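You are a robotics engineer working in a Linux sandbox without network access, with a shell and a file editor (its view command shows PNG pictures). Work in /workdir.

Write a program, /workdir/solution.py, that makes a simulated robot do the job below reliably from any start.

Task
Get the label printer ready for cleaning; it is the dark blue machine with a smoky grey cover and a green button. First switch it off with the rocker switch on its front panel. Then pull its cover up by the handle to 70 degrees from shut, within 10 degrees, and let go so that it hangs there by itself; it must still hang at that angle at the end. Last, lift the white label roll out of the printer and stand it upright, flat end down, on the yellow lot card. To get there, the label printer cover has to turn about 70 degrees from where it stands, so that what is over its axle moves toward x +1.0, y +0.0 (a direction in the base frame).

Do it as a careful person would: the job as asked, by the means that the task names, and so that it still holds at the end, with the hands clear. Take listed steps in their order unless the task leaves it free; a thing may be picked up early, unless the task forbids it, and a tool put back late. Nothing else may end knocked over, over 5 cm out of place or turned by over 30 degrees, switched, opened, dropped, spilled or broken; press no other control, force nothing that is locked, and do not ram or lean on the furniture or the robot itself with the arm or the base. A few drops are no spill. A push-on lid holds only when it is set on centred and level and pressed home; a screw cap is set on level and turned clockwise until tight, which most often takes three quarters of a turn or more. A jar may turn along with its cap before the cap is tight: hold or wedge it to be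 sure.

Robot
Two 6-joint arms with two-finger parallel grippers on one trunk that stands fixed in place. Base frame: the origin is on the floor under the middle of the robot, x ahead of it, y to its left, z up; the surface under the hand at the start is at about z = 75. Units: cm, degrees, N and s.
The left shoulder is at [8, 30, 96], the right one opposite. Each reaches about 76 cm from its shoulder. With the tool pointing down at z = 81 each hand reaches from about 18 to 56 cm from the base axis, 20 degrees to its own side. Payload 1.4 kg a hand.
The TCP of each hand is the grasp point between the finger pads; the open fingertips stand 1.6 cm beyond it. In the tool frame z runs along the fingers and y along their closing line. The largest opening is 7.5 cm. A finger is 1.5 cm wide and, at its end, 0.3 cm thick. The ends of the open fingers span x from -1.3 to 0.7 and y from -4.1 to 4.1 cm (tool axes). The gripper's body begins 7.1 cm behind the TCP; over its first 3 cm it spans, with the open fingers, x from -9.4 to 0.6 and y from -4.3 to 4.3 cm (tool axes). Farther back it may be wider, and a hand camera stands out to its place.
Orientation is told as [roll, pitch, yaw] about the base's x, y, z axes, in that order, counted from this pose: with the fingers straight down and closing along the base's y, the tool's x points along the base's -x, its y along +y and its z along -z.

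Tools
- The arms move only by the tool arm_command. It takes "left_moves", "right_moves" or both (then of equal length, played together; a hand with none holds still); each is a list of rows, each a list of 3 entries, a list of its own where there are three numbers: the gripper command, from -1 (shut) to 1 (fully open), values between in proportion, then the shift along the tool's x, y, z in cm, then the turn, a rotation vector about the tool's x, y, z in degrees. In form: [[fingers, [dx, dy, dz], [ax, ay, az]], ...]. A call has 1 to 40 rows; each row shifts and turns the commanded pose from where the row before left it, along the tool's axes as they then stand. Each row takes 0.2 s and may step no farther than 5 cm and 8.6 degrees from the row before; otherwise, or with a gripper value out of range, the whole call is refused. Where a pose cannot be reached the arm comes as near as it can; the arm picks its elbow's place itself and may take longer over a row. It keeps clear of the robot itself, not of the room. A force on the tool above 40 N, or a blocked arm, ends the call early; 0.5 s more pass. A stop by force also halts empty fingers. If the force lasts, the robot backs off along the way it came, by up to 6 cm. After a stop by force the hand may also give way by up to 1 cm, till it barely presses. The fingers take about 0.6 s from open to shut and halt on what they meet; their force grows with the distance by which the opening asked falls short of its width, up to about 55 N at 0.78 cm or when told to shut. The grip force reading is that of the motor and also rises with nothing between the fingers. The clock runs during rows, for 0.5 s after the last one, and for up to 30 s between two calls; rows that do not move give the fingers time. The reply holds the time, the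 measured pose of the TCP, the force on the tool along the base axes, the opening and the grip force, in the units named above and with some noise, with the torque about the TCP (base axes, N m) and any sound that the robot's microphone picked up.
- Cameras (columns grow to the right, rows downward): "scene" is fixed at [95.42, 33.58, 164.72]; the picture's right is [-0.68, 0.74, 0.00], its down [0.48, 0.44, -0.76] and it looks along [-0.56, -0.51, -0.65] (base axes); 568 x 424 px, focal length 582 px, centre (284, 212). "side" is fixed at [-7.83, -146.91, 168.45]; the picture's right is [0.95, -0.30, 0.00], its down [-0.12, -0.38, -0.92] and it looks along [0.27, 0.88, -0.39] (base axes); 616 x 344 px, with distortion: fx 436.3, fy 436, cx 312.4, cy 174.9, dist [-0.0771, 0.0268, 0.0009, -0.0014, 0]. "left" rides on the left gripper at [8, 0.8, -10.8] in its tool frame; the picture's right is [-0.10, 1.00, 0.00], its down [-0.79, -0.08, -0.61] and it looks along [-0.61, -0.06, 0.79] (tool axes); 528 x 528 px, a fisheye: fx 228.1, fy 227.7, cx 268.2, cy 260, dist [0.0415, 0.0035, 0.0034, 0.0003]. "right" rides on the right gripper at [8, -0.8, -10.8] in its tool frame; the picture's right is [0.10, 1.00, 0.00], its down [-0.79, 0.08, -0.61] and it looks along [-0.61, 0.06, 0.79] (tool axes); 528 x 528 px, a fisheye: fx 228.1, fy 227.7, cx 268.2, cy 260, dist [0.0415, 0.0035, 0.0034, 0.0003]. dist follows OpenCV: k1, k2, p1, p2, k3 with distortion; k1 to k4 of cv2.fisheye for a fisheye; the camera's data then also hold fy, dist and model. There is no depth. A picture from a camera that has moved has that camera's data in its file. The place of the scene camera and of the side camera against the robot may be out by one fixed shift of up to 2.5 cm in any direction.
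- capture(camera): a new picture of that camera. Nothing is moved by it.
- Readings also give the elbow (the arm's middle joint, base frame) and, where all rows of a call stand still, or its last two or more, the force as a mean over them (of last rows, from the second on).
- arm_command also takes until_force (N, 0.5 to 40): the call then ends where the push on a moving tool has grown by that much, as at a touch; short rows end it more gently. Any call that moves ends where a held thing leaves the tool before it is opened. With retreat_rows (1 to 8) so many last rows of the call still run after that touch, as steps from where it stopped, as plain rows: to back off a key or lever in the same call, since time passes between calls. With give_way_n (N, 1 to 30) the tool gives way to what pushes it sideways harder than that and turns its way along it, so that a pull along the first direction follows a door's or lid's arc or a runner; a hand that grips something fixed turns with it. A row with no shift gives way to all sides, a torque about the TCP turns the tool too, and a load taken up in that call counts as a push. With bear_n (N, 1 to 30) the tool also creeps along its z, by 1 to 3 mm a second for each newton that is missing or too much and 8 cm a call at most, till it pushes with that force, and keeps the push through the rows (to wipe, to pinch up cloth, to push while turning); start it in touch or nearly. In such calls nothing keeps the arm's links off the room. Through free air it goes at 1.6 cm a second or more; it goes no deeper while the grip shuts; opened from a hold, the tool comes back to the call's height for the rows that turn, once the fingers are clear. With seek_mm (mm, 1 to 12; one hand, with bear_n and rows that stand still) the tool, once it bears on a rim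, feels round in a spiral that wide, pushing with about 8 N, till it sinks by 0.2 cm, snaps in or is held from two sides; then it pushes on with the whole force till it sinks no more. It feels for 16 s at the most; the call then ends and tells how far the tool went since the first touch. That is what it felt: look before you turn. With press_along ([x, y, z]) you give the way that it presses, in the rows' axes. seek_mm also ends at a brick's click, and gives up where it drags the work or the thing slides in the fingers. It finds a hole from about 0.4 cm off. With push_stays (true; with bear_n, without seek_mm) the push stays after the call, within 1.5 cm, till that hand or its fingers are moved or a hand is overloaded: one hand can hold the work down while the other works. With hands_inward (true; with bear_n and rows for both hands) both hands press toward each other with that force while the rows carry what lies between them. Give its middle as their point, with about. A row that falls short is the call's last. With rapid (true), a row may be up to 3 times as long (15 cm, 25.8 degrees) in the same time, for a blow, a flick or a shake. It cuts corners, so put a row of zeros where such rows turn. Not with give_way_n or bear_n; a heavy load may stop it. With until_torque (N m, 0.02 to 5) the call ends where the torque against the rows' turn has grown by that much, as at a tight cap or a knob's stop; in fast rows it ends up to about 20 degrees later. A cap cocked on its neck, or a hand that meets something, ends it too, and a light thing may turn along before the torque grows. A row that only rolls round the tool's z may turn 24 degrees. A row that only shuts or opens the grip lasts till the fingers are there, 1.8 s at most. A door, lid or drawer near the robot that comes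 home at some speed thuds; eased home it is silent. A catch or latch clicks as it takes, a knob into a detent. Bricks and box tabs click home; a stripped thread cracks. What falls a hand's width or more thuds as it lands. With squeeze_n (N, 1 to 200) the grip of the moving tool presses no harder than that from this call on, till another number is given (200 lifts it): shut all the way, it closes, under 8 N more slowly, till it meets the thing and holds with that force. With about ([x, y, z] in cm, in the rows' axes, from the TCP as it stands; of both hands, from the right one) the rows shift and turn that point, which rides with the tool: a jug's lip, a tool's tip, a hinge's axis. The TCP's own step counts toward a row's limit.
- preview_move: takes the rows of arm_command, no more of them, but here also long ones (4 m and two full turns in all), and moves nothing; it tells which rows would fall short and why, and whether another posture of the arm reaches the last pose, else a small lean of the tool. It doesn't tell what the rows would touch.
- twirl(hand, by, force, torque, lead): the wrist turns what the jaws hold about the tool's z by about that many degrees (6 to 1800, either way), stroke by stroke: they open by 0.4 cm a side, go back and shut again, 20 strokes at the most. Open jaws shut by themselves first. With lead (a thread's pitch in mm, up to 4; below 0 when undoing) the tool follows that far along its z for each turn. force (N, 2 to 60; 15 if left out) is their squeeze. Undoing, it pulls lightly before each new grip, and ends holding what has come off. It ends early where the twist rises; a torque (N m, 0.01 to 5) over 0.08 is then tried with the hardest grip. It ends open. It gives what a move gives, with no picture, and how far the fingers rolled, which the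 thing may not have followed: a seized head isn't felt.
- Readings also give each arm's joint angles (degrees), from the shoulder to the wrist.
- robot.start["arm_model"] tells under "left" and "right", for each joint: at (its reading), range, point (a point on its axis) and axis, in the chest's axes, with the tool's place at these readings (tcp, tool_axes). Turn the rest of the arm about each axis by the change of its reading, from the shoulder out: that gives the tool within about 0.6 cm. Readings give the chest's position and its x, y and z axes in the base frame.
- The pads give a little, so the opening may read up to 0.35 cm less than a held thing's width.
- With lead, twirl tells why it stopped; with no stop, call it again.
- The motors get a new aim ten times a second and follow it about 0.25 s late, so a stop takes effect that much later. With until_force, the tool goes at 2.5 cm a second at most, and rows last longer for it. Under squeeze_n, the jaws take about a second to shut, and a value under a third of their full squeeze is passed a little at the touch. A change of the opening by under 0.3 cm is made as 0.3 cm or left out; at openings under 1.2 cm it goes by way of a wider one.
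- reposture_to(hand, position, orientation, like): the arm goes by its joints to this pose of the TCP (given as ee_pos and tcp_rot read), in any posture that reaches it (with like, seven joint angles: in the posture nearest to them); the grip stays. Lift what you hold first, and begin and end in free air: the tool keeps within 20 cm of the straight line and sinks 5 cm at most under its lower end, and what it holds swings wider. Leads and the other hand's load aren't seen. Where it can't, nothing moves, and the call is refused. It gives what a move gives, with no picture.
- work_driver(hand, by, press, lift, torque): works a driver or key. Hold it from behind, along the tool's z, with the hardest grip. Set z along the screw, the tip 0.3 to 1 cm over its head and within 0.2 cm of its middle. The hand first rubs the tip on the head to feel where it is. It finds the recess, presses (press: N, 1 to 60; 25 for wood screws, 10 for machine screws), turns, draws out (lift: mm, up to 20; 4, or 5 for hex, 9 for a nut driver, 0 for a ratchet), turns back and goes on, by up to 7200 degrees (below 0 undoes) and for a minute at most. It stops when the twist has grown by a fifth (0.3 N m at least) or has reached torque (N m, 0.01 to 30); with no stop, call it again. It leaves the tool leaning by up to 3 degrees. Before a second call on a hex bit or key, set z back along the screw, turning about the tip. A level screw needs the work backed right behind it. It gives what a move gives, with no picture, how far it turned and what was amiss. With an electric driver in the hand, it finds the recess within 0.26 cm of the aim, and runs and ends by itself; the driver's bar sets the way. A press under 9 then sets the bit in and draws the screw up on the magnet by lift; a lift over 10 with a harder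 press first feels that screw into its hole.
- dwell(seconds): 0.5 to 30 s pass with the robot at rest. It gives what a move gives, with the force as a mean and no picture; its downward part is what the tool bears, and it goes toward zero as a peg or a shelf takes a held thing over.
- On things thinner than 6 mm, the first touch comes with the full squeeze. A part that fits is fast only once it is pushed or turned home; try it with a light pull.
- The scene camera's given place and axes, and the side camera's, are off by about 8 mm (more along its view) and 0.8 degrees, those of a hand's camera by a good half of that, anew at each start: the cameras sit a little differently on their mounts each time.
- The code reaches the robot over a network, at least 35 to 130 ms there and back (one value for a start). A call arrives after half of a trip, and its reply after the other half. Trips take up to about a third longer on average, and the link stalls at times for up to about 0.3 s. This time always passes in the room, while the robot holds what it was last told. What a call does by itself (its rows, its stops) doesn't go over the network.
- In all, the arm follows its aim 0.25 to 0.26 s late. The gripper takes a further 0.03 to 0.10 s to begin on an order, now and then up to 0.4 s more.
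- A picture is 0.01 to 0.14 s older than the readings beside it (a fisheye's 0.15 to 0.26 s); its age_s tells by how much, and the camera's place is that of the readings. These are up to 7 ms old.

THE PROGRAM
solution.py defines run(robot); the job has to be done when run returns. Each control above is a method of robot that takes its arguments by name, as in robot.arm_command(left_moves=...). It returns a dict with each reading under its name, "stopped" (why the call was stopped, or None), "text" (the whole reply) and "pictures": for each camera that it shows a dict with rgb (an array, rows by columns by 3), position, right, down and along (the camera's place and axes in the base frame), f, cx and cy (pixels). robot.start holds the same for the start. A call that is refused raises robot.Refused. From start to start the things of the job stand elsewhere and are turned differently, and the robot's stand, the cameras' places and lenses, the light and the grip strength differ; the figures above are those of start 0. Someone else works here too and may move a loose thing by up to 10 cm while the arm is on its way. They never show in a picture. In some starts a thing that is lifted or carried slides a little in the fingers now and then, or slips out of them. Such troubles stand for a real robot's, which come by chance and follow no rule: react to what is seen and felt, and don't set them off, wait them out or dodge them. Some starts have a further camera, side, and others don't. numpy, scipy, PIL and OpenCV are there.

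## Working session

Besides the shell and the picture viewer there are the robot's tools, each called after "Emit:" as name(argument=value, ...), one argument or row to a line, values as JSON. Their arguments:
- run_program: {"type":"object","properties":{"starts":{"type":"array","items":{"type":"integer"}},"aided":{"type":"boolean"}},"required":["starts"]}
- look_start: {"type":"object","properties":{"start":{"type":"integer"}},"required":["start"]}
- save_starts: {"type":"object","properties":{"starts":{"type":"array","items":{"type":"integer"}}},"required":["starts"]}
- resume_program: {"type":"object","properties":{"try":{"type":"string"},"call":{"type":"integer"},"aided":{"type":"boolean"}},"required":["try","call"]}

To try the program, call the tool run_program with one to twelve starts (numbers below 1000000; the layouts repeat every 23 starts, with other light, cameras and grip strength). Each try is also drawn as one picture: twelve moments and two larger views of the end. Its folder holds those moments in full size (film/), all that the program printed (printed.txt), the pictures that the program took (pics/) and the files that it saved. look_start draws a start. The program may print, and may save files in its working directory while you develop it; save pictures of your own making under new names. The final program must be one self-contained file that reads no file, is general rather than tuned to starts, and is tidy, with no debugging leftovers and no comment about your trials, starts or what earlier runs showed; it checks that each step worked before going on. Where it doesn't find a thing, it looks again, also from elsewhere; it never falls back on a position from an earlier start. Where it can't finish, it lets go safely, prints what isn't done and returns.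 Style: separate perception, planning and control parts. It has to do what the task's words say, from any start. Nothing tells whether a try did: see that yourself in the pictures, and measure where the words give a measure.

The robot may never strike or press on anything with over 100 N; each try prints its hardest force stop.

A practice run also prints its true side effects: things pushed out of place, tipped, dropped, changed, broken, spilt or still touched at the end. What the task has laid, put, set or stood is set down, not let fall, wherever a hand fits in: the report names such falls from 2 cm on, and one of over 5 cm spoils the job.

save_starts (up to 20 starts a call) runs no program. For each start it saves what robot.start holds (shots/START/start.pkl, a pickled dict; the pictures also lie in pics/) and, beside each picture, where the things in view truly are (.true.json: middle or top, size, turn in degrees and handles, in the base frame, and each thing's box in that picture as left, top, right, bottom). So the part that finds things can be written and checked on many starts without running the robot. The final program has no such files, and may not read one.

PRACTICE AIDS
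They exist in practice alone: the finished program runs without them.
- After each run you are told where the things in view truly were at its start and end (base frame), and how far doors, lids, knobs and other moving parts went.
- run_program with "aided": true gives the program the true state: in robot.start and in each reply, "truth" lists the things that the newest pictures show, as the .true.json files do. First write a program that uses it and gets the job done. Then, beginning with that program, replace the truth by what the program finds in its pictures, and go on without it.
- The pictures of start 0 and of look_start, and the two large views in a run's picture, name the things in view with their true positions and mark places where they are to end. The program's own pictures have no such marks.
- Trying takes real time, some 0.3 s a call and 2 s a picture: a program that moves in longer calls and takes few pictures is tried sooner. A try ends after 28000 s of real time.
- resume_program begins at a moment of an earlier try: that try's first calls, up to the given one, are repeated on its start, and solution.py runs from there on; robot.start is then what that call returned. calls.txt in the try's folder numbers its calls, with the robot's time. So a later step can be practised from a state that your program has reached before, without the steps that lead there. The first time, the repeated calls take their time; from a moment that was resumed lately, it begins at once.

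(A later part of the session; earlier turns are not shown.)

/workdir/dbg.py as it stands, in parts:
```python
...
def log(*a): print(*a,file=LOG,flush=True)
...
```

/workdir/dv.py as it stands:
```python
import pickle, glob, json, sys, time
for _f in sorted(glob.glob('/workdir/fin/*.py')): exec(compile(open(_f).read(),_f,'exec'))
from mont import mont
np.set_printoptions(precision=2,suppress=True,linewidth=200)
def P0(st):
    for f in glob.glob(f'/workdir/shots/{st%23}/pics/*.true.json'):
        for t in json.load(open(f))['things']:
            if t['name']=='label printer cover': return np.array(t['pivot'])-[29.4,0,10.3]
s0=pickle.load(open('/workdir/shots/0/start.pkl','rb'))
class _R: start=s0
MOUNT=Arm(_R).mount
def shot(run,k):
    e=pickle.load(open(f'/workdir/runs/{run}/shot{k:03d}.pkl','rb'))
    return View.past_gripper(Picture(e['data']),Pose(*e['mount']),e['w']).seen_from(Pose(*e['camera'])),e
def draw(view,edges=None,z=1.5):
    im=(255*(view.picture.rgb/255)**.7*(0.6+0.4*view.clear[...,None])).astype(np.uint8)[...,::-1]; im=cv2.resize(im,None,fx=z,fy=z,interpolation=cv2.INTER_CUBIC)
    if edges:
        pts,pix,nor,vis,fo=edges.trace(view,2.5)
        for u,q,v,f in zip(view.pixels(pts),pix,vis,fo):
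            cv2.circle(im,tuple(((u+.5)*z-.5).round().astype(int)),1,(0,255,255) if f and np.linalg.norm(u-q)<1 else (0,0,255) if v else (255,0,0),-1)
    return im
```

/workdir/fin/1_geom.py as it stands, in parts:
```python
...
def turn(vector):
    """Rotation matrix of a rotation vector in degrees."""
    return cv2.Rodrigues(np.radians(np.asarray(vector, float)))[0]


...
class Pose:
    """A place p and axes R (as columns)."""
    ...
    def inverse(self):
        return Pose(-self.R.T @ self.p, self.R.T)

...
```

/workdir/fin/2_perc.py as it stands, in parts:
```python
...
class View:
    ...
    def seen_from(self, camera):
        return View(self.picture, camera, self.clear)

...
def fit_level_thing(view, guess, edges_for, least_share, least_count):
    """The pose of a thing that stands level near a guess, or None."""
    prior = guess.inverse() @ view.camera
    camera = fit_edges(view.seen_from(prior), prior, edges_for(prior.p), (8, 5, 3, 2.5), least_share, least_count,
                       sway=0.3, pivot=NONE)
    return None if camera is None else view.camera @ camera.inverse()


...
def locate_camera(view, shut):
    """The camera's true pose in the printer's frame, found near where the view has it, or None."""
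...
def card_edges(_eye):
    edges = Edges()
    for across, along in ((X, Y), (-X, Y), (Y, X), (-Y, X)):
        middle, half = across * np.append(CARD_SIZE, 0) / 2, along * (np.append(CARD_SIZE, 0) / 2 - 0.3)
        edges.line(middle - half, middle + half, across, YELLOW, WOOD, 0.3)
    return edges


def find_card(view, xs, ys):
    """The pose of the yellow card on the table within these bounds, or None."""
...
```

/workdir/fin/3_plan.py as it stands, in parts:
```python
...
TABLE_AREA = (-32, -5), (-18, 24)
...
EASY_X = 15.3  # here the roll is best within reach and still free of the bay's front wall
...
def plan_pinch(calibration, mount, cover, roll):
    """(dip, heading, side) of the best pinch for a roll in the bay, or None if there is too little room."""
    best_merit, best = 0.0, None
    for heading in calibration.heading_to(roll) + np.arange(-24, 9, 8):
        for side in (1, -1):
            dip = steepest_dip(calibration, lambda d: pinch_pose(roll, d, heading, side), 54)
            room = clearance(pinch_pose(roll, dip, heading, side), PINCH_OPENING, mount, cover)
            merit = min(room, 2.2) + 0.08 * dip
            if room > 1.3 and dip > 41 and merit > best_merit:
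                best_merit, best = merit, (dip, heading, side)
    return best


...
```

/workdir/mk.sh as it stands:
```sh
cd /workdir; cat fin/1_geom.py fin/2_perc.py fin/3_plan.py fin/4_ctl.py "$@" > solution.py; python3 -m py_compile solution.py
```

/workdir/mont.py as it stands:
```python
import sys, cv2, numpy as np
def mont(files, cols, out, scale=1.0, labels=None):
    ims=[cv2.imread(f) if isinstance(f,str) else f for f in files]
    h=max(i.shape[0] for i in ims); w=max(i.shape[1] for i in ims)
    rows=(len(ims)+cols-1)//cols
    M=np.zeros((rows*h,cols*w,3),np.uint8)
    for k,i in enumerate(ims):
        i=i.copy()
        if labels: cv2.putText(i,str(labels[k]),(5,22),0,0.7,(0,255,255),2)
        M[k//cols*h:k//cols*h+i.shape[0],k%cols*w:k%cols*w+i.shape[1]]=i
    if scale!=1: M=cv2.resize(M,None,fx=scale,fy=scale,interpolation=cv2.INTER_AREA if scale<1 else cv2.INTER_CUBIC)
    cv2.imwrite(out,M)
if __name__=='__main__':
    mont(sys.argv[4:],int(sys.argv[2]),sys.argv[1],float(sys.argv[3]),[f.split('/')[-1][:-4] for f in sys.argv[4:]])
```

```bash
cd /workdir && python3 - <<'EOF'
s=open('fin/3_plan.py').read()
s=s.replace("""    best_merit, best = 0.0, None
    for heading in calib""","""    least_room, least_dip = (1.3, 41) if roll[0] > EASY_X else (0.7, 37)
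    best_merit, best = 0.0, None
    for heading in calib""").replace("if room > 1.3 and dip > 41 and merit","if room > least_room and dip > least_dip and merit")
open('fin/3_plan.py','w').write(s)
EOF
bash mk.sh dbg.py; cat > lg.sh <<'EOF'
# usage: lg.sh rundir [from-pattern]  -> condensed log
d=/workdir/runs/$1; cat $d/printed.txt | tail -8; sed -n "/${2:-.}/,/${3:-zzzz}/p" $d/log.txt | cut -c1-${W:-170}
EOF
```

```text
(no output)
```

Emit:
run_program(
  starts=[0],
  aided=true,
)

```text
start 0: the program ran to its end; ended at 103 s after 83 calls; force stops 0; side effects: none; picture: runs/016_start0/film.png
truly, at the start (base frame, cm): label printer power switch middle [43.2, -6.2, 82.8], turned to 50.0 degrees (shut 0.0, open 50.0); label printer cover middle [62.9, -15.0, 92.8], turned to -0.0 degrees (shut 0.0, open 100.0); lot card middle [24.0, -12.0, 75.0], turned -85.0 degrees; date coder heat switch middle [42.3, 29.0, 81.8], turned to -0.0 degrees (shut 0.0, open 50.0); check weigher power switch middle [44.2, -42.2, 82.8], turned to 50.0 degrees (shut 0.0, open 50.0); pre-inked stamp middle [30.0, -26.0, 78.9], turned -90.0 degrees; packing list middle [27.0, 15.0, 75.0], its own corners [[18.9, 5.0, 75.0], [33.6, 4.0, 75.0], [35.1, 25.0, 75.0], [20.4, 26.0, 75.0]], 100% lying open; sample pouch middle [27.0, 47.0, 75.2]; pouch sealer time dial middle [42.9, 57.0, 82.2], turned to 0.0 degrees (shut 0.0, open 120.0); check weigher pan middle [60.5, -53.0, 86.8], slid to -0.0 (shut -0.3, open 1.1); date coder arm middle [65.0, 19.0, 105.8], turned to -0.0 degrees (shut 0.0, open 34.0); check weigher tare button middle [45.0, -63.0, 82.9], slid to -0.0 (shut 0.0, open 0.5); pouch sealer power switch middle [43.2, 64.5, 82.8], turned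 to 50.0 degrees (shut 0.0, open 50.0); sample pouch middle [27.0, 63.0, 75.2]; pouch sealer arm middle [62.4, 60.0, 96.4], turned to -0.0 degrees (shut 0.0, open 32.0); weighing cup middle [82.0, -31.5, 79.0], turned -90.0 degrees
truly, at the end (base frame, cm): label printer power switch middle [42.3, -6.2, 81.8], turned to -0.0 degrees (shut 0.0, open 50.0); label printer cover middle [70.6, -15.0, 101.8], turned to 69.4 degrees (shut 0.0, open 100.0); started label roll middle [65.4, -9.0, 87.5], turned 27.0 degrees; lot card middle [24.0, -12.0, 75.0], turned -85.0 degrees; date coder heat switch middle [42.3, 29.0, 81.8], turned to -0.0 degrees (shut 0.0, open 50.0); label printer print button middle [44.0, -22.8, 82.9], slid to -0.0 (shut 0.0, open 0.5); packing list middle [27.0, 15.0, 75.0], its own corners [[18.9, 5.0, 75.0], [33.6, 4.0, 75.0], [35.1, 25.0, 75.0], [20.4, 26.0, 75.0]], 100% lying open; pre-inked stamp middle [30.0, -26.0, 78.9], turned -90.0 degrees; sample pouch middle [27.0, 47.0, 75.2]; check weigher power switch middle [44.2, -42.2, 82.8], turned to 50.0 degrees (shut 0.0, open 50.0); pouch sealer time dial middle [42.9, 57.0, 82.2], turned to 0.0 degrees (shut 0.0, open 120.0); date coder arm middle [65.0, 19.0, 105.8], turned to -0.0 degrees (shut 0.0, open 34.0); pouch sealer power switch middle [43.2, 64.5, 82.8], turned to 50.0 degrees (shut 0.0, open 50.0); sample pouch middle [27.0, 63.0, 75.2]; pouch sealer arm middle [62.4, 60.0, 96.4], turned to -0.0 degrees (shut 0.0, open 32.0); check weigher pan middle [60.5, -53.0, 86.8], slid to -0.0 (shut -0.3, open 1.1)
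truly, parts that move: label printer power switch turns from 0 (shut) to 50 (open) degrees: 50 at the start, -0 to 50 on the way, -0 at the end; label printer cover turns from 0 (shut) to 100 (open) degrees: -0 at the start, -0 to 69.5 on the way, 69.4 at the end; date coder heat switch turns from 0 (shut) to 50 (open) degrees: -0 at the start, -0 to -0 on the way, -0 at the end; check weigher power switch turns from 0 (shut) to 50 (open) degrees: 50 at the start, 50 to 50 on the way, 50 at the end; pouch sealer time dial turns from 0 (shut) to 120 (open) degrees: 0 at the start, 0 to 0 on the way, 0 at the end; check weigher pan slides from -3 (shut) to 11 (open) mm: -0 at the start, -0 to -0 on the way, -0 at the end; date coder arm turns from 0 (shut) to 34 (open) degrees: -0 at the start, -0 to -0 on the way, -0 at the end; check weigher tare button slides from 0 (shut) to 5 (open) mm: -0 at the start, -0 to -0 on the way, -0 at the end
Stopped: the lot card was not found
Not done: standing the roll on the lot card; making sure that the cover still hangs at its angle
```

```bash
cd /workdir && d=$(ls runs|tail -1); echo $d; bash lg.sh $d
```

```text
016_start0
Stopped: the lot card was not found
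Not done: standing the roll on the lot card; making sure that the cover still hangs at its angle
t 1.6 at [ 35.51 -29.68  97.16] dip 89 h 168 lag [-0.1 -0.  -0.3] F [ 0  0 -2] w 3.49  
t 3.6 at [ 27.3  -41.82  90.2 ] dip 76 h -180 lag [0.3 0.2 0.2] F [0 1 1] w 3.49  
  shot 0 switch 50.0  cover -0.0 card [-19.8   3.   -6.4] 0
     measure_mount -> P[  8.44  -0.89 -10.85]/[-30. -28.  81.]
t 5.7 at [ 35.49 -29.97  97.22] dip 90 h -26 lag [-0.2 -0.3 -0.2] F [-4 -1 -2] w 3.49  
t 7.8 at [ 39.89 -12.11 106.04] dip 65 h 1 lag [-0.1 -0.1  0. ] F [-7 -5 -5] w 3.49  
  shot 1 switch 50.0  cover -0.0 card [-19.8   3.   -6.4] 0
     locate None
     locate [-2.13  1.04  0.43] [-3.  -1.6  3.8]
     find_printer -> P[ 43.01 -14.34  80.4 ]/[ 3.  2. -4.]
== switch_off
t 10.4 at [-2.45  8.8   7.72] dip 50 h 1 lag [ 0.  -0.   0.6] F [0 0 2] w 0.0  
  shot 2 switch 50.0  cover -0.0 card [-19.8   3.   -6.4] 0
     locate [-0.09 -0.17 -0.3 ] [-0.7 -0.5 -0.2]
     display_is_lit -> True
== push_switch
t 12.2 at [-0.23  8.56  4.88] dip 50 h -0 lag [-0.3 -0.2  0.1] F [-4 -1  0] w 0.0  
  shot 3 switch 50.0  cover -0.0 card [-19.8   3.   -6.4] 0
     locate [-0.1  -0.01 -0.13] [ 0.  -0.4  0.3]
t 13.3 at [-0.23  8.73  4.3 ] dip 50 h -0 lag [-0.4 -0.2  0.1] F [-3 -2  0] w 0.0  
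t 14.3 at [-0.02  8.89  3.9 ] dip 50 h -0 lag [-0.3 -0.1  0.1] F [-7 -4  0] w 0.0  
t 15.3 at [0.09 9.11 3.91] dip 50 h 0 lag [0.1 0.  0.5] F [1 0 2] w 0.0  
t 16.5 at [-0.5   8.79  3.05] dip 50 h 0 lag [ 0.2 -0.1  0.3] F [0 1 1] w 0.0  
t 17.7 at [-0.62  8.8   2.98] dip 50 h 0 lag [1.5 0.4 1.1] F [ 1 -2  0] w 0.0  
t 18.9 at [-0.72  8.82  2.92] dip 50 h -0 lag [2.7 0.9 2.1] F [ 3 -1  4] w 0.0  
t 20.1 at [-0.88  8.76  2.84] dip 50 h -0 lag [3.9 1.3 3. ] F [ 4 -1  4] w 0.0  
t 21.3 at [-1.45  8.69  2.53] dip 51 h -0 lag [4.8 1.7 3.7] F [5 2 7] w 0.0  
t 22.5 at [-1.48  8.62  2.4 ] dip 50 h -0 lag [5.8 2.2 4.7] F [ 4  0 11] w 0.0  
t 23.6 at [-1.52  8.62  2.37] dip 50 h -0 lag [7.1 2.8 5.4] F [ 6  1 13] w 0.0  
t 24.8 at [-1.54  8.58  2.32] dip 50 h -1 lag [8.4 3.3 6. ] F [ 4  0 14] w 0.0  
t 26.0 at [-1.72  8.4   2.13] dip 50 h -1 lag [9.5 3.7 6.4] F [ 5  0 16] w 0.0  
t 27.2 at [-1.82  8.34  2.06] dip 50 h -1 lag [10.8  4.3  7. ] F [ 6 -2 18] w 0.0  
t 28.4 at [-1.89  8.33  1.95] dip 50 h -1 lag [12.1  4.9  7.4] F [ 6 -4 19] w 0.0  
t 29.6 at [-2.2   8.27  1.66] dip 51 h -1 lag [13.1  5.5  7.5] F [ 8  0 21] w 0.0  ['heard: click']
t 32.8 at [-1.4   8.69  2.9 ] dip 50 h 0 lag [-0.2 -0.1  0.1] F [-2 -2  0] w 0.0  
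t 33.8 at [-2.09  8.38  3.69] dip 51 h -1 lag [-0.2 -0.4 -1. ] F [ 1  0 -2] w 0.0  
t 34.8 at [-2.48  8.7   6.39] dip 51 h -0 lag [-0.  -0.1 -0.7] F [ 1 -1 -2] w 0.0  
  shot 4 switch -0.0  cover -0.0 card [-19.8   3.   -6.4] 0
     locate [ 0.11 -0.02  0.05] [-0.1  0.4 -0.3]
     display_is_lit -> False
== raise_cover
t 36.9 at [-3.89  0.21 19.74] dip 30 h 0 lag [ 0.1  0.2 -0.3] F [2 3 2] w 3.01  
== take_handle
t 40.4 at [ 0.86  0.2  16.19] dip 20 h 1 lag [-0.1  0.2  0.3] F [-1  0  3] w 3.01  
  shot 5 switch -0.0  cover -0.0 card [-19.8   3.   -6.4] 0
     locate [-0.62  0.26 -0.13] [-1.4 -0.6  0. ]
t 41.8 at [ 4.07 -0.08 14.56] dip 20 h 0 lag [-0.1 -0.1 -0.2] F [-4  0  0] w 3.01  
  shot 6 switch -0.0  cover -0.0 card [-19.8   3.   -6.4] 0
     locate [-0.09 -0.06 -0.3 ] [-0.4 -0.2 -0.2]
t 43.1 at [ 4.78 -0.14 14.33] dip 20 h -0 lag [-0.2 -0.1  0. ] F [-6  0  1] w 3.01  
t 44.4 at [ 5.54 -0.02 13.8 ] dip 20 h -0 lag [-0.4 -0.  -0.2] F [-4  0  1] w 3.01  
t 45.6 at [ 6.52  0.15 13.93] dip 20 h -0 lag [-0.4  0.2  0. ] F [-4  0  2] w 3.01  
t 46.8 at [ 7.52 -0.04 13.59] dip 20 h -0 lag [-0.4  0.   0. ] F [-4  0  2] w 3.01  
t 49.5 at [ 7.54 -0.07 13.42] dip 21 h -0 lag [-0.3  0.  -0.2] F [-3  0  0] w 0.93  
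== swing_cover
t 50.5 at [ 7.47  0.12 13.47] dip 21 h 0 lag [-0.2  0.1 -1.2] F [ 4  1 -5] w 0.93  
t 51.7 at [ 7.49  0.06 13.53] dip 21 h -0 lag [-0.7 -0.  -2.8] F [ 4  0 -7] w 0.93  
t 52.9 at [ 7.56 -0.02 13.59] dip 21 h -0 lag [-1.1 -0.2 -4.4] F [ 3  1 -6] w 0.93  
t 54.1 at [ 7.54  0.03 13.66] dip 21 h -0 lag [-1.4 -0.2 -5.9] F [  3   1 -10] w 0.93  
t 55.3 at [ 7.57 -0.   13.71] dip 21 h -0 lag [-1.7 -0.2 -7.5] F [ 3  1 -9] w 0.93  
t 56.5 at [ 7.61 -0.04 13.8 ] dip 21 h -0 lag [-1.8 -0.3 -9.1] F [  1   2 -12] w 0.93  
t 57.6 at [ 7.64 -0.05 13.85] dip 20 h -0 lag [ -1.9  -0.2 -10.8] F [ -1   1 -12] w 0.93  
t 58.8 at [ 7.63 -0.   13.9 ] dip 20 h -0 lag [ -2.   -0.1 -12.4] F [  0   0 -14] w 0.93  
t 60.0 at [ 7.67 -0.05 13.97] dip 20 h -0 lag [ -1.9  -0.1 -14. ] F [  0   2 -14] w 0.93  
t 61.7 at [ 9.72  0.11 21.23] dip 8 h -0 lag [ 0.2  0.2 -8.5] F [12  3 -9] w 0.99  
t 63.1 at [11.05 -0.1  22.88] dip 12 h -1 lag [-0.4  0.1 -4.2] F [ 3  1 -6] w 0.93  
t 64.1 at [11.67 -0.1  23.66] dip 12 h -1 lag [-0.7  0.1 -3.7] F [ 1  0 -4] w 0.93  
t 65.1 at [12.16 -0.12 24.27] dip 12 h -0 lag [-0.8  0.2 -4. ] F [-4 -1 -3] w 0.93  
t 66.1 at [12.69 -0.12 24.93] dip 12 h -1 lag [-0.8  0.2 -4.3] F [-4  0 -2] w 0.93  
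t 67.2 at [13.34 -0.14 25.66] dip 11 h -0 lag [-0.7  0.3 -4.5] F [-3 -1 -4] w 0.93  
t 68.2 at [14.05 -0.15 26.3 ] dip 10 h -1 lag [-0.7  0.4 -4.6] F [-5  0 -4] w 0.93  
t 69.2 at [14.81 -0.17 27.01] dip 10 h -1 lag [-0.6  0.4 -4.5] F [-4 -1 -4] w 0.93  
t 70.2 at [15.63 -0.17 27.69] dip 9 h -1 lag [-0.5  0.5 -4.4] F [-5  1 -4] w 0.93  
t 71.2 at [16.44 -0.17 28.29] dip 9 h -1 lag [-0.5  0.5 -4.3] F [-5  0 -4] w 0.93  
t 72.2 at [17.34 -0.16 28.88] dip 8 h -1 lag [-0.5  0.6 -4.1] F [-5  0 -3] w 0.93  
t 73.2 at [18.2  -0.19 29.43] dip 7 h -1 lag [-0.5  0.6 -3.9] F [-7 -1 -3] w 0.93  
t 74.2 at [19.06 -0.2  29.9 ] dip 7 h -1 lag [-0.5  0.7 -3.7] F [-7 -1 -3] w 0.93  
t 75.1 at [19.88 -0.22 30.29] dip 6 h -1 lag [-0.6  0.7 -3.5] F [-6 -1 -2] w 0.93  
t 76.1 at [20.72 -0.23 30.7 ] dip 5 h -1 lag [-0.5  0.8 -3.3] F [-8 -1 -4] w 0.93  
t 77.1 at [21.64 -0.24 31.05] dip 5 h -1 lag [-0.5  0.9 -3. ] F [-8 -1 -3] w 0.93  
t 78.1 at [22.55 -0.26 31.41] dip 4 h -1 lag [-0.5  0.9 -2.6] F [-7  0 -3] w 0.9  
t 79.1 at [23.38 -0.26 31.68] dip 4 h -1 lag [-0.7  1.  -2.2] F [-11   1  -3] w 0.9  
t 80.1 at [24.21 -0.26 31.92] dip 4 h -2 lag [-0.7  1.1 -1.8] F [-10   1  -1] w 0.93  
t 81.1 at [24.94 -0.23 32.08] dip 3 h -2 lag [-0.8  1.2 -1.4] F [-10   2  -1] w 0.93  
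t 82.3 at [24.88 -0.16 32.05] dip 4 h -2 lag [-0.1  0.1 -0. ] F [-3  0 -2] w 0.93  
== leave_handle
t 84.1 at [24.82  0.1  32.24] dip 3 h -1 lag [-0.1  0.3  0.2] F [-2  0 -1] w 3.01  
t 86.0 at [17.19  0.25 32.07] dip 4 h -2 lag [ 0.3 -0.1 -0.6] F [5 0 1] w 3.01  
t 88.0 at [ 0.17  0.09 33.26] dip 14 h 0 lag [0.2 0.1 0.2] F [4 1 2] w 3.01  
t 91.6 at [-6.16  0.08 25.81] dip 38 h 0 lag [-0.2  0.1 -0.2] F [-2 -2 -2] w 7.46  
  shot 7 switch -0.0  cover 69.4 roll [21.6   6.    8.85] 0 card [-19.8   3.   -6.4] 0
     locate [-0.31  0.54  0.11] [ 0.  -0.7 -1.1]
     measure_cover -> 70.00
== move_roll
t 94.5 at [-12.14   0.06  18.11] dip 88 h 1 lag [-0.1  0.1  0.1] F [-4 -1 -2] w 7.46  
  shot 8 switch -0.0  cover 69.4 roll [21.6   6.    8.85] 0 card [-19.8   3.   -6.4] 0
     locate [0.91 0.08 0.85] [-0.9  1.3  0. ]
     find_card -> None
t 96.4 at [-13.06   9.9   18.06] dip 89 h -18 lag [-0.1 -0.1  0.1] F [-6 -6 -4] w 7.46  
  shot 9 switch -0.0  cover 69.4 roll [21.6   6.    8.85] 0 card [-19.8   3.   -6.4] 0
     locate [-0.44  0.32 -0.5 ] [-0.3 -0.9 -0.8]
     find_card -> None
t 99.1 at [-11.03 -11.92  19.45] dip 87 h -160 lag [-0.   0.1 -0.6] F [ 0  0 -2] w 7.46  
  shot 10 switch -0.0  cover 69.4 roll [21.6   6.    8.85] 0 card [-19.8   3.   -6.4] 0
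     locate [ 0.76 -0.8   0.27] [1.3 0.2 1.1]
     find_card -> None
== let_go
t 100.5 at [-10.25 -12.24  19.63] dip 88 h 175 lag [ 0.1  0.1 -0.1] F [3 0 1] w 7.46  
t 102.1 at [-10.25 -12.24  19.63] dip 88 h 175 lag [ 0.1  0.1 -0.1] F [2 0 2] w 7.46  
t 103.0 at [ -9.99 -12.23  20.95] dip 88 h 165 lag [0. 0. 0.] F [2 0 0] w 7.46  ['right hand out of reach, approached as far as the arm can: row 2 (row 2: joint 4 at its 
```

```bash
cd /workdir && for s in 0 9 19 21; do echo s$s; grep -E "^   F [0-9]+ tip|click" runs/009_start$s/log.txt | head -9 | sed -E 's/^t .*(heard.*)/   \1/' | tr '\n' ';'; echo; done; cat > c6.py <<'EOF'
from dv import *
ims=[]
for k in (8,9,10):
    v,e=shot('016_start0',k); v=v.seen_from(locate_camera(v,False))
    G=Pose([-19.8,3,-6.35],turn(Z*5)); w=v.seen_from(G.inverse()@v.camera)
    ims.append(draw(w,card_edges(0),1)); print(find_card(v,*TABLE_AREA),fit_level_thing(v,G,card_edges,.65,35))
mont(ims,3,'v/a.png')
EOF
python3 c6.py
```

```text
s0
   F 2 tip [8.79 1.14 1.23];   F 4 tip [8.8  1.03 1.22];   F 6 tip [8.74 0.91 1.27];   F 8 tip [8.69 0.75 1.35];   F 10 tip [8.63 0.01 1.58];   heard: click'];   F 12 tip [ 8.56 -0.67  1.73];   F 14 tip [ 8.49 -0.81  1.73];
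s9
   F 2 tip [8.83 1.09 1.02];   F 4 tip [8.85 0.96 1.1 ];   F 6 tip [8.86 0.9  1.13];   F 8 tip [8.82 0.22 1.43];   F 10 tip [8.76 0.03 1.44];   heard: click'];   F 12 tip [ 8.73 -0.62  1.57];   F 14 tip [ 8.68 -0.78  1.59];
s19
   F 2 tip [8.65 1.05 1.36];   F 4 tip [8.66 0.98 1.38];   F 6 tip [8.67 0.89 1.41];   F 8 tip [8.65 0.73 1.44];   heard: click'];   F 10 tip [ 8.55 -0.77  1.85];
s21
   F 2 tip [8.81 1.05 1.11];   F 4 tip [8.83 0.98 1.14];   F 6 tip [8.84 0.73 1.19];   F 8 tip [8.82 0.01 1.49];   heard: click'];   F 10 tip [ 8.77 -0.73  1.56];   F 12 tip [ 8.77 -0.83  1.56];
None None
None None
None None
```

View /workdir/v/a.png

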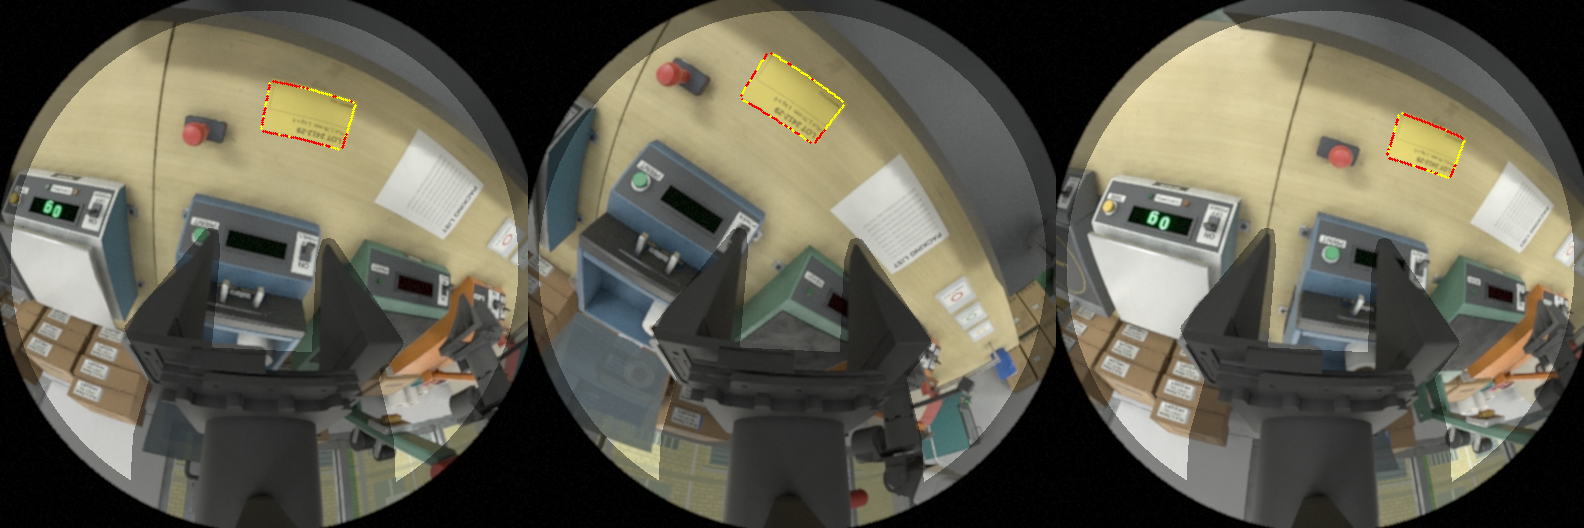

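```bash
cd /workdir; wc -l fin/*.py; cat fin/1_geom.py; cat mk.sh; cat dv.py; cat c6.py
```

```text
  193 fin/1_geom.py
  455 fin/2_perc.py
  143 fin/3_plan.py
  446 fin/4_ctl.py
 1237 total
"""Gets the label printer ready for cleaning: switch off, cover up, label roll onto the lot card.

The right arm does the work and sees with its hand camera. The motors' readings are off by some
degrees, so the hand's true pose is measured against the printer's edges before each fine move.
Units are cm, degrees and N.
"""

import cv2
import numpy as np
from scipy.optimize import least_squares
from scipy.spatial.transform import Rotation

# ==================================================================================================
# Geometry
# ==================================================================================================

X, Y, Z = np.eye(3)
NONE = np.zeros(3)
TOOL_DOWN = np.diag([-1.0, 1.0, -1.0])


def unit(vector):
    vector = np.asarray(vector, float)
    return vector / np.linalg.norm(vector, axis=-1, keepdims=True)


def turn(vector):
    """Rotation matrix of a rotation vector in degrees."""
    return cv2.Rodrigues(np.radians(np.asarray(vector, float)))[0]


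def turn_vector(matrix):
    return Rotation.from_matrix(matrix).as_rotvec(degrees=True)


def attitude(dip, heading=0.0, twist=0.0):
    """Tool axes with the fingers `dip` degrees below level, aimed `heading` degrees left of x."""
    return turn(Z * heading) @ turn(Y * (dip - 90.0)) @ TOOL_DOWN @ turn(Z * twist)


def bearing(vector):
    return np.degrees(np.arctan2(vector[1], vector[0]))


class Pose:
    """A place p and axes R (as columns)."""

    def __init__(self, p, R=np.eye(3)):
        self.p = np.array(p, float)
        self.R = np.array(R, float)

    @classmethod
    def from_axes(cls, p, axes):
        return cls(p, Rotation.from_matrix(np.array(axes, float).T).as_matrix())

    def __matmul__(self, other):
        return Pose(self.p + self.R @ other.p, self.R @ other.R)

    def inverse(self):
        return Pose(-self.R.T @ self.p, self.R.T)

    def outward(self, points):
        return np.asarray(points, float) @ self.R.T + self.p

    def inward(self, points):
        return (np.asarray(points, float) - self.p) @ self.R

    def shifted(self, shift):
        return Pose(self.p + shift, self.R)

    def backed(self, distance):
        """Drawn back along its own z."""
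        return self.shifted(-distance * self.R[:, 2])

    def nudged(self, change):
        """Shifted by change[:3] and turned on the spot by the rotation vector change[3:]."""
        return Pose(self.p + change[:3], turn(change[3:]) @ self.R)

    def toward(self, other, part):
        return self.nudged(part * np.concatenate([other.p - self.p, turn_vector(other.R @ self.R.T)]))


class Kinematics:
    """One arm's joints as the robot describes them, in the base frame."""

    STIFFNESS = np.array([80.0, 80.0, 80.0, 10.0, 10.0, 10.0])  # N m per radian

    def __init__(self, start, side):
        model = start["arm_model"][side]
        chest = Pose.from_axes(start["chest position"], start["chest axes"])
        self.used = [i for i, axis in enumerate(model["axis"]) if np.linalg.norm(axis) > 0.5]
        self.home = np.array(model["at"], float)[self.used]
        self.limits = np.array(model["range"], float)[self.used]
        self.points = chest.outward(np.array(model["point"])[self.used])
        self.axes = unit(np.array(model["axis"])[self.used]) @ chest.R.T
        self.tool = chest @ Pose.from_axes(model["tcp"], model["tool_axes"])

    def forward(self, joints):
        """The tool's pose and its Jacobian (cm and radians per radian)."""
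        link, points, axes = Pose(NONE), [], []
        for point, axis, change in zip(self.points, self.axes, joints - self.home):
            points.append(link.outward(point))
            axes.append(link.R @ axis)
            swing = turn(axis * change)
            link = link @ Pose(point - swing @ point, swing)
        tool = link @ self.tool
        return tool, np.vstack([np.cross(axes, tool.p - np.array(points)).T, np.array(axes).T])

    def solve(self, pose, joints):
        """Joint angles for a pose, searched from `joints`, and by how much (about cm) they miss it."""
        weights = np.array([1, 1, 1, 20, 20, 20])
        for _ in range(40):
            tool, jacobian = self.forward(joints)
            miss = weights * np.concatenate([pose.p - tool.p, np.radians(turn_vector(pose.R @ tool.R.T))])
            if np.linalg.norm(miss) < 0.005:
                break
            jacobian = jacobian * weights[:, None]
            step = np.degrees(np.linalg.solve(jacobian.T @ jacobian + 0.5 * np.eye(6), jacobian.T @ miss))
            joints = np.clip(joints + step / max(1.0, np.abs(step).max() / 20), *self.limits.T)
        return joints, np.linalg.norm(miss)

    def bent(self, pose, joints, change):
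        """Where `pose`, reached at `joints`, gets to when the joints turn on by `change`."""
        return pose @ self.forward(joints)[0].inverse() @ self.forward(joints + change)[0]

    def bend_for(self, joints, force):
        """How far the soft joints must be told to go beyond `joints` for the tool to push with `force`."""
        return np.degrees(self.forward(joints)[1][:3].T @ force / 100 / self.STIFFNESS)


# ==================================================================================================
# Shapes of the things
# ==================================================================================================

# The printer's frame lies in the middle of its sloping front panel: x into the machine, y left, z up.
SLOPE, FACING = np.array([0.643, 0.0, 0.766]), np.array([-0.766, 0.0, 0.643])

# Parts of the panel, as a range leftward and a range up the slope.
PLATE = (-10.5, 10.5), (-4.35, 4.23)
SWITCH_LABEL = (7.05, 10.73), (-3.45, 3.26)
SWITCH = (7.9, 9.7), (-1.2, 1.2)
BUTTON_LABEL = (-9.95, -5.63), (-1.69, -0.38)
BUTTON = (-8.8, -6.8), (0.2, 2.2)
DISPLAY = (-3.86, 5.59), (-0.93, 1.81)
DISPLAY_OUT, BUTTON_OUT = 0.42, 1.0

# The body: its lower front edge, the foot of the print head, and the bay that holds the roll.
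FOOT, HEAD = np.array([-2.94, 0.0, -6.05]), np.array([6.84, 0.0, 3.48])
RIM_FRONT, RIM_HEIGHT = 9.15, 10.0
BAY_FRONT, BAY_BACK, BAY_SIDE, BAY_FLOOR = 10.31, 27.8, 9.87, 3.4
TABLE = -6.35
TABLE_IN_BASE = 75.0

# The cover: the middle of its U-shaped handle's bar is given from the hinge, with the cover shut.
HINGE, HANDLE = np.array([29.4, 0.0, 10.3]), np.array([-21.8, 0.0, 3.2])
BAR_RADIUS, HANDLE_SPAN, HANDLE_BEND, HANDLE_RISE = 0.44, 3.5, 1.0, 45.0
COVER_GOAL = 70.0

# The roll's frame lies in the middle of its top face.
ROLL_RADIUS, CORE_RADIUS, ROLL_HEIGHT = 3.63, 2.06, 5.5
CARD_SIZE = np.array([7.6, 12.7])

BLUE, GREY, BLACK = np.array([(58, 85, 115), (65, 67, 70), (12, 16, 12)], float)
WHITE, STEEL, GREEN = np.array([(205, 205, 205), (140, 140, 140), (55, 160, 90)], float)
WOOD, BROWN, YELLOW = np.array([(180, 160, 105), (90, 70, 45), (180, 160, 55)], float)

# The gripper, in the tool frame. A finger's y counts outward from its pad; pairs of corners form its edges.
FULL_OPENING = 7.5
FINGERTIP = np.array([0.62, 0.16, 1.6])
FINGER = np.array([(0.7, 0.0, 1.6), (0.6, 0.0, -6.5), (0.7, 0.3, 1.6), (0.0, 2.6, -5.7),
                   (-0.8, 0.0, 1.6), (-7.0, 0.0, -6.5), (-0.8, 0.3, 1.6), (-7.0, 2.6, -6.5)])
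FINGER_WIDTH = 1.5


def on_panel(left, up, out=0.0):
    return np.multiply.outer(left, Y) + np.multiply.outer(up, SLOPE) + np.multiply.outer(out, FACING)


def cover_frame(angle):
    return Pose(HINGE, turn(Y * angle))


def on_both_fingers(points, opening):
    return np.array([(points + Y * opening / 2) * (1, side, 1) for side in (1, -1)])


def box_corners(xs, ys, zs):
    return np.array([(x, y, z) for x in xs for y in ys for z in zs], float)


def roll_hull(margin=0.0):
    rim = np.array([turn(Z * angle)[:, 0] for angle in range(0, 360, 15)]) * (ROLL_RADIUS + margin)
    return np.vstack([rim + margin * Z, rim - (ROLL_HEIGHT + margin) * Z])
cd /workdir; cat fin/1_geom.py fin/2_perc.py fin/3_plan.py fin/4_ctl.py "$@" > solution.py; python3 -m py_compile solution.py
import pickle, glob, json, sys, time
for _f in sorted(glob.glob('/workdir/fin/*.py')): exec(compile(open(_f).read(),_f,'exec'))
from mont import mont
np.set_printoptions(precision=2,suppress=True,linewidth=200)
def P0(st):
    for f in glob.glob(f'/workdir/shots/{st%23}/pics/*.true.json'):
        for t in json.load(open(f))['things']:
            if t['name']=='label printer cover': return np.array(t['pivot'])-[29.4,0,10.3]
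s0=pickle.load(open('/workdir/shots/0/start.pkl','rb'))
class _R: start=s0
MOUNT=Arm(_R).mount
def shot(run,k):
    e=pickle.load(open(f'/workdir/runs/{run}/shot{k:03d}.pkl','rb'))
    return View.past_gripper(Picture(e['data']),Pose(*e['mount']),e['w']).seen_from(Pose(*e['camera'])),e
def draw(view,edges=None,z=1.5):
    im=(255*(view.picture.rgb/255)**.7*(0.6+0.4*view.clear[...,None])).astype(np.uint8)[...,::-1]; im=cv2.resize(im,None,fx=z,fy=z,interpolation=cv2.INTER_CUBIC)
    if edges:
        pts,pix,nor,vis,fo=edges.trace(view,2.5)
        for u,q,v,f in zip(view.pixels(pts),pix,vis,fo):
            cv2.circle(im,tuple(((u+.5)*z-.5).round().astype(int)),1,(0,255,255) if f and np.linalg.norm(u-q)<1 else (0,0,255) if v else (255,0,0),-1)
    return im
from dv import *
ims=[]
for k in (8,9,10):
    v,e=shot('016_start0',k); v=v.seen_from(locate_camera(v,False))
    G=Pose([-19.8,3,-6.35],turn(Z*5)); w=v.seen_from(G.inverse()@v.camera)
    ims.append(draw(w,card_edges(0),1)); print(find_card(v,*TABLE_AREA),fit_level_thing(v,G,card_edges,.65,35))
mont(ims,3,'v/a.png')
```

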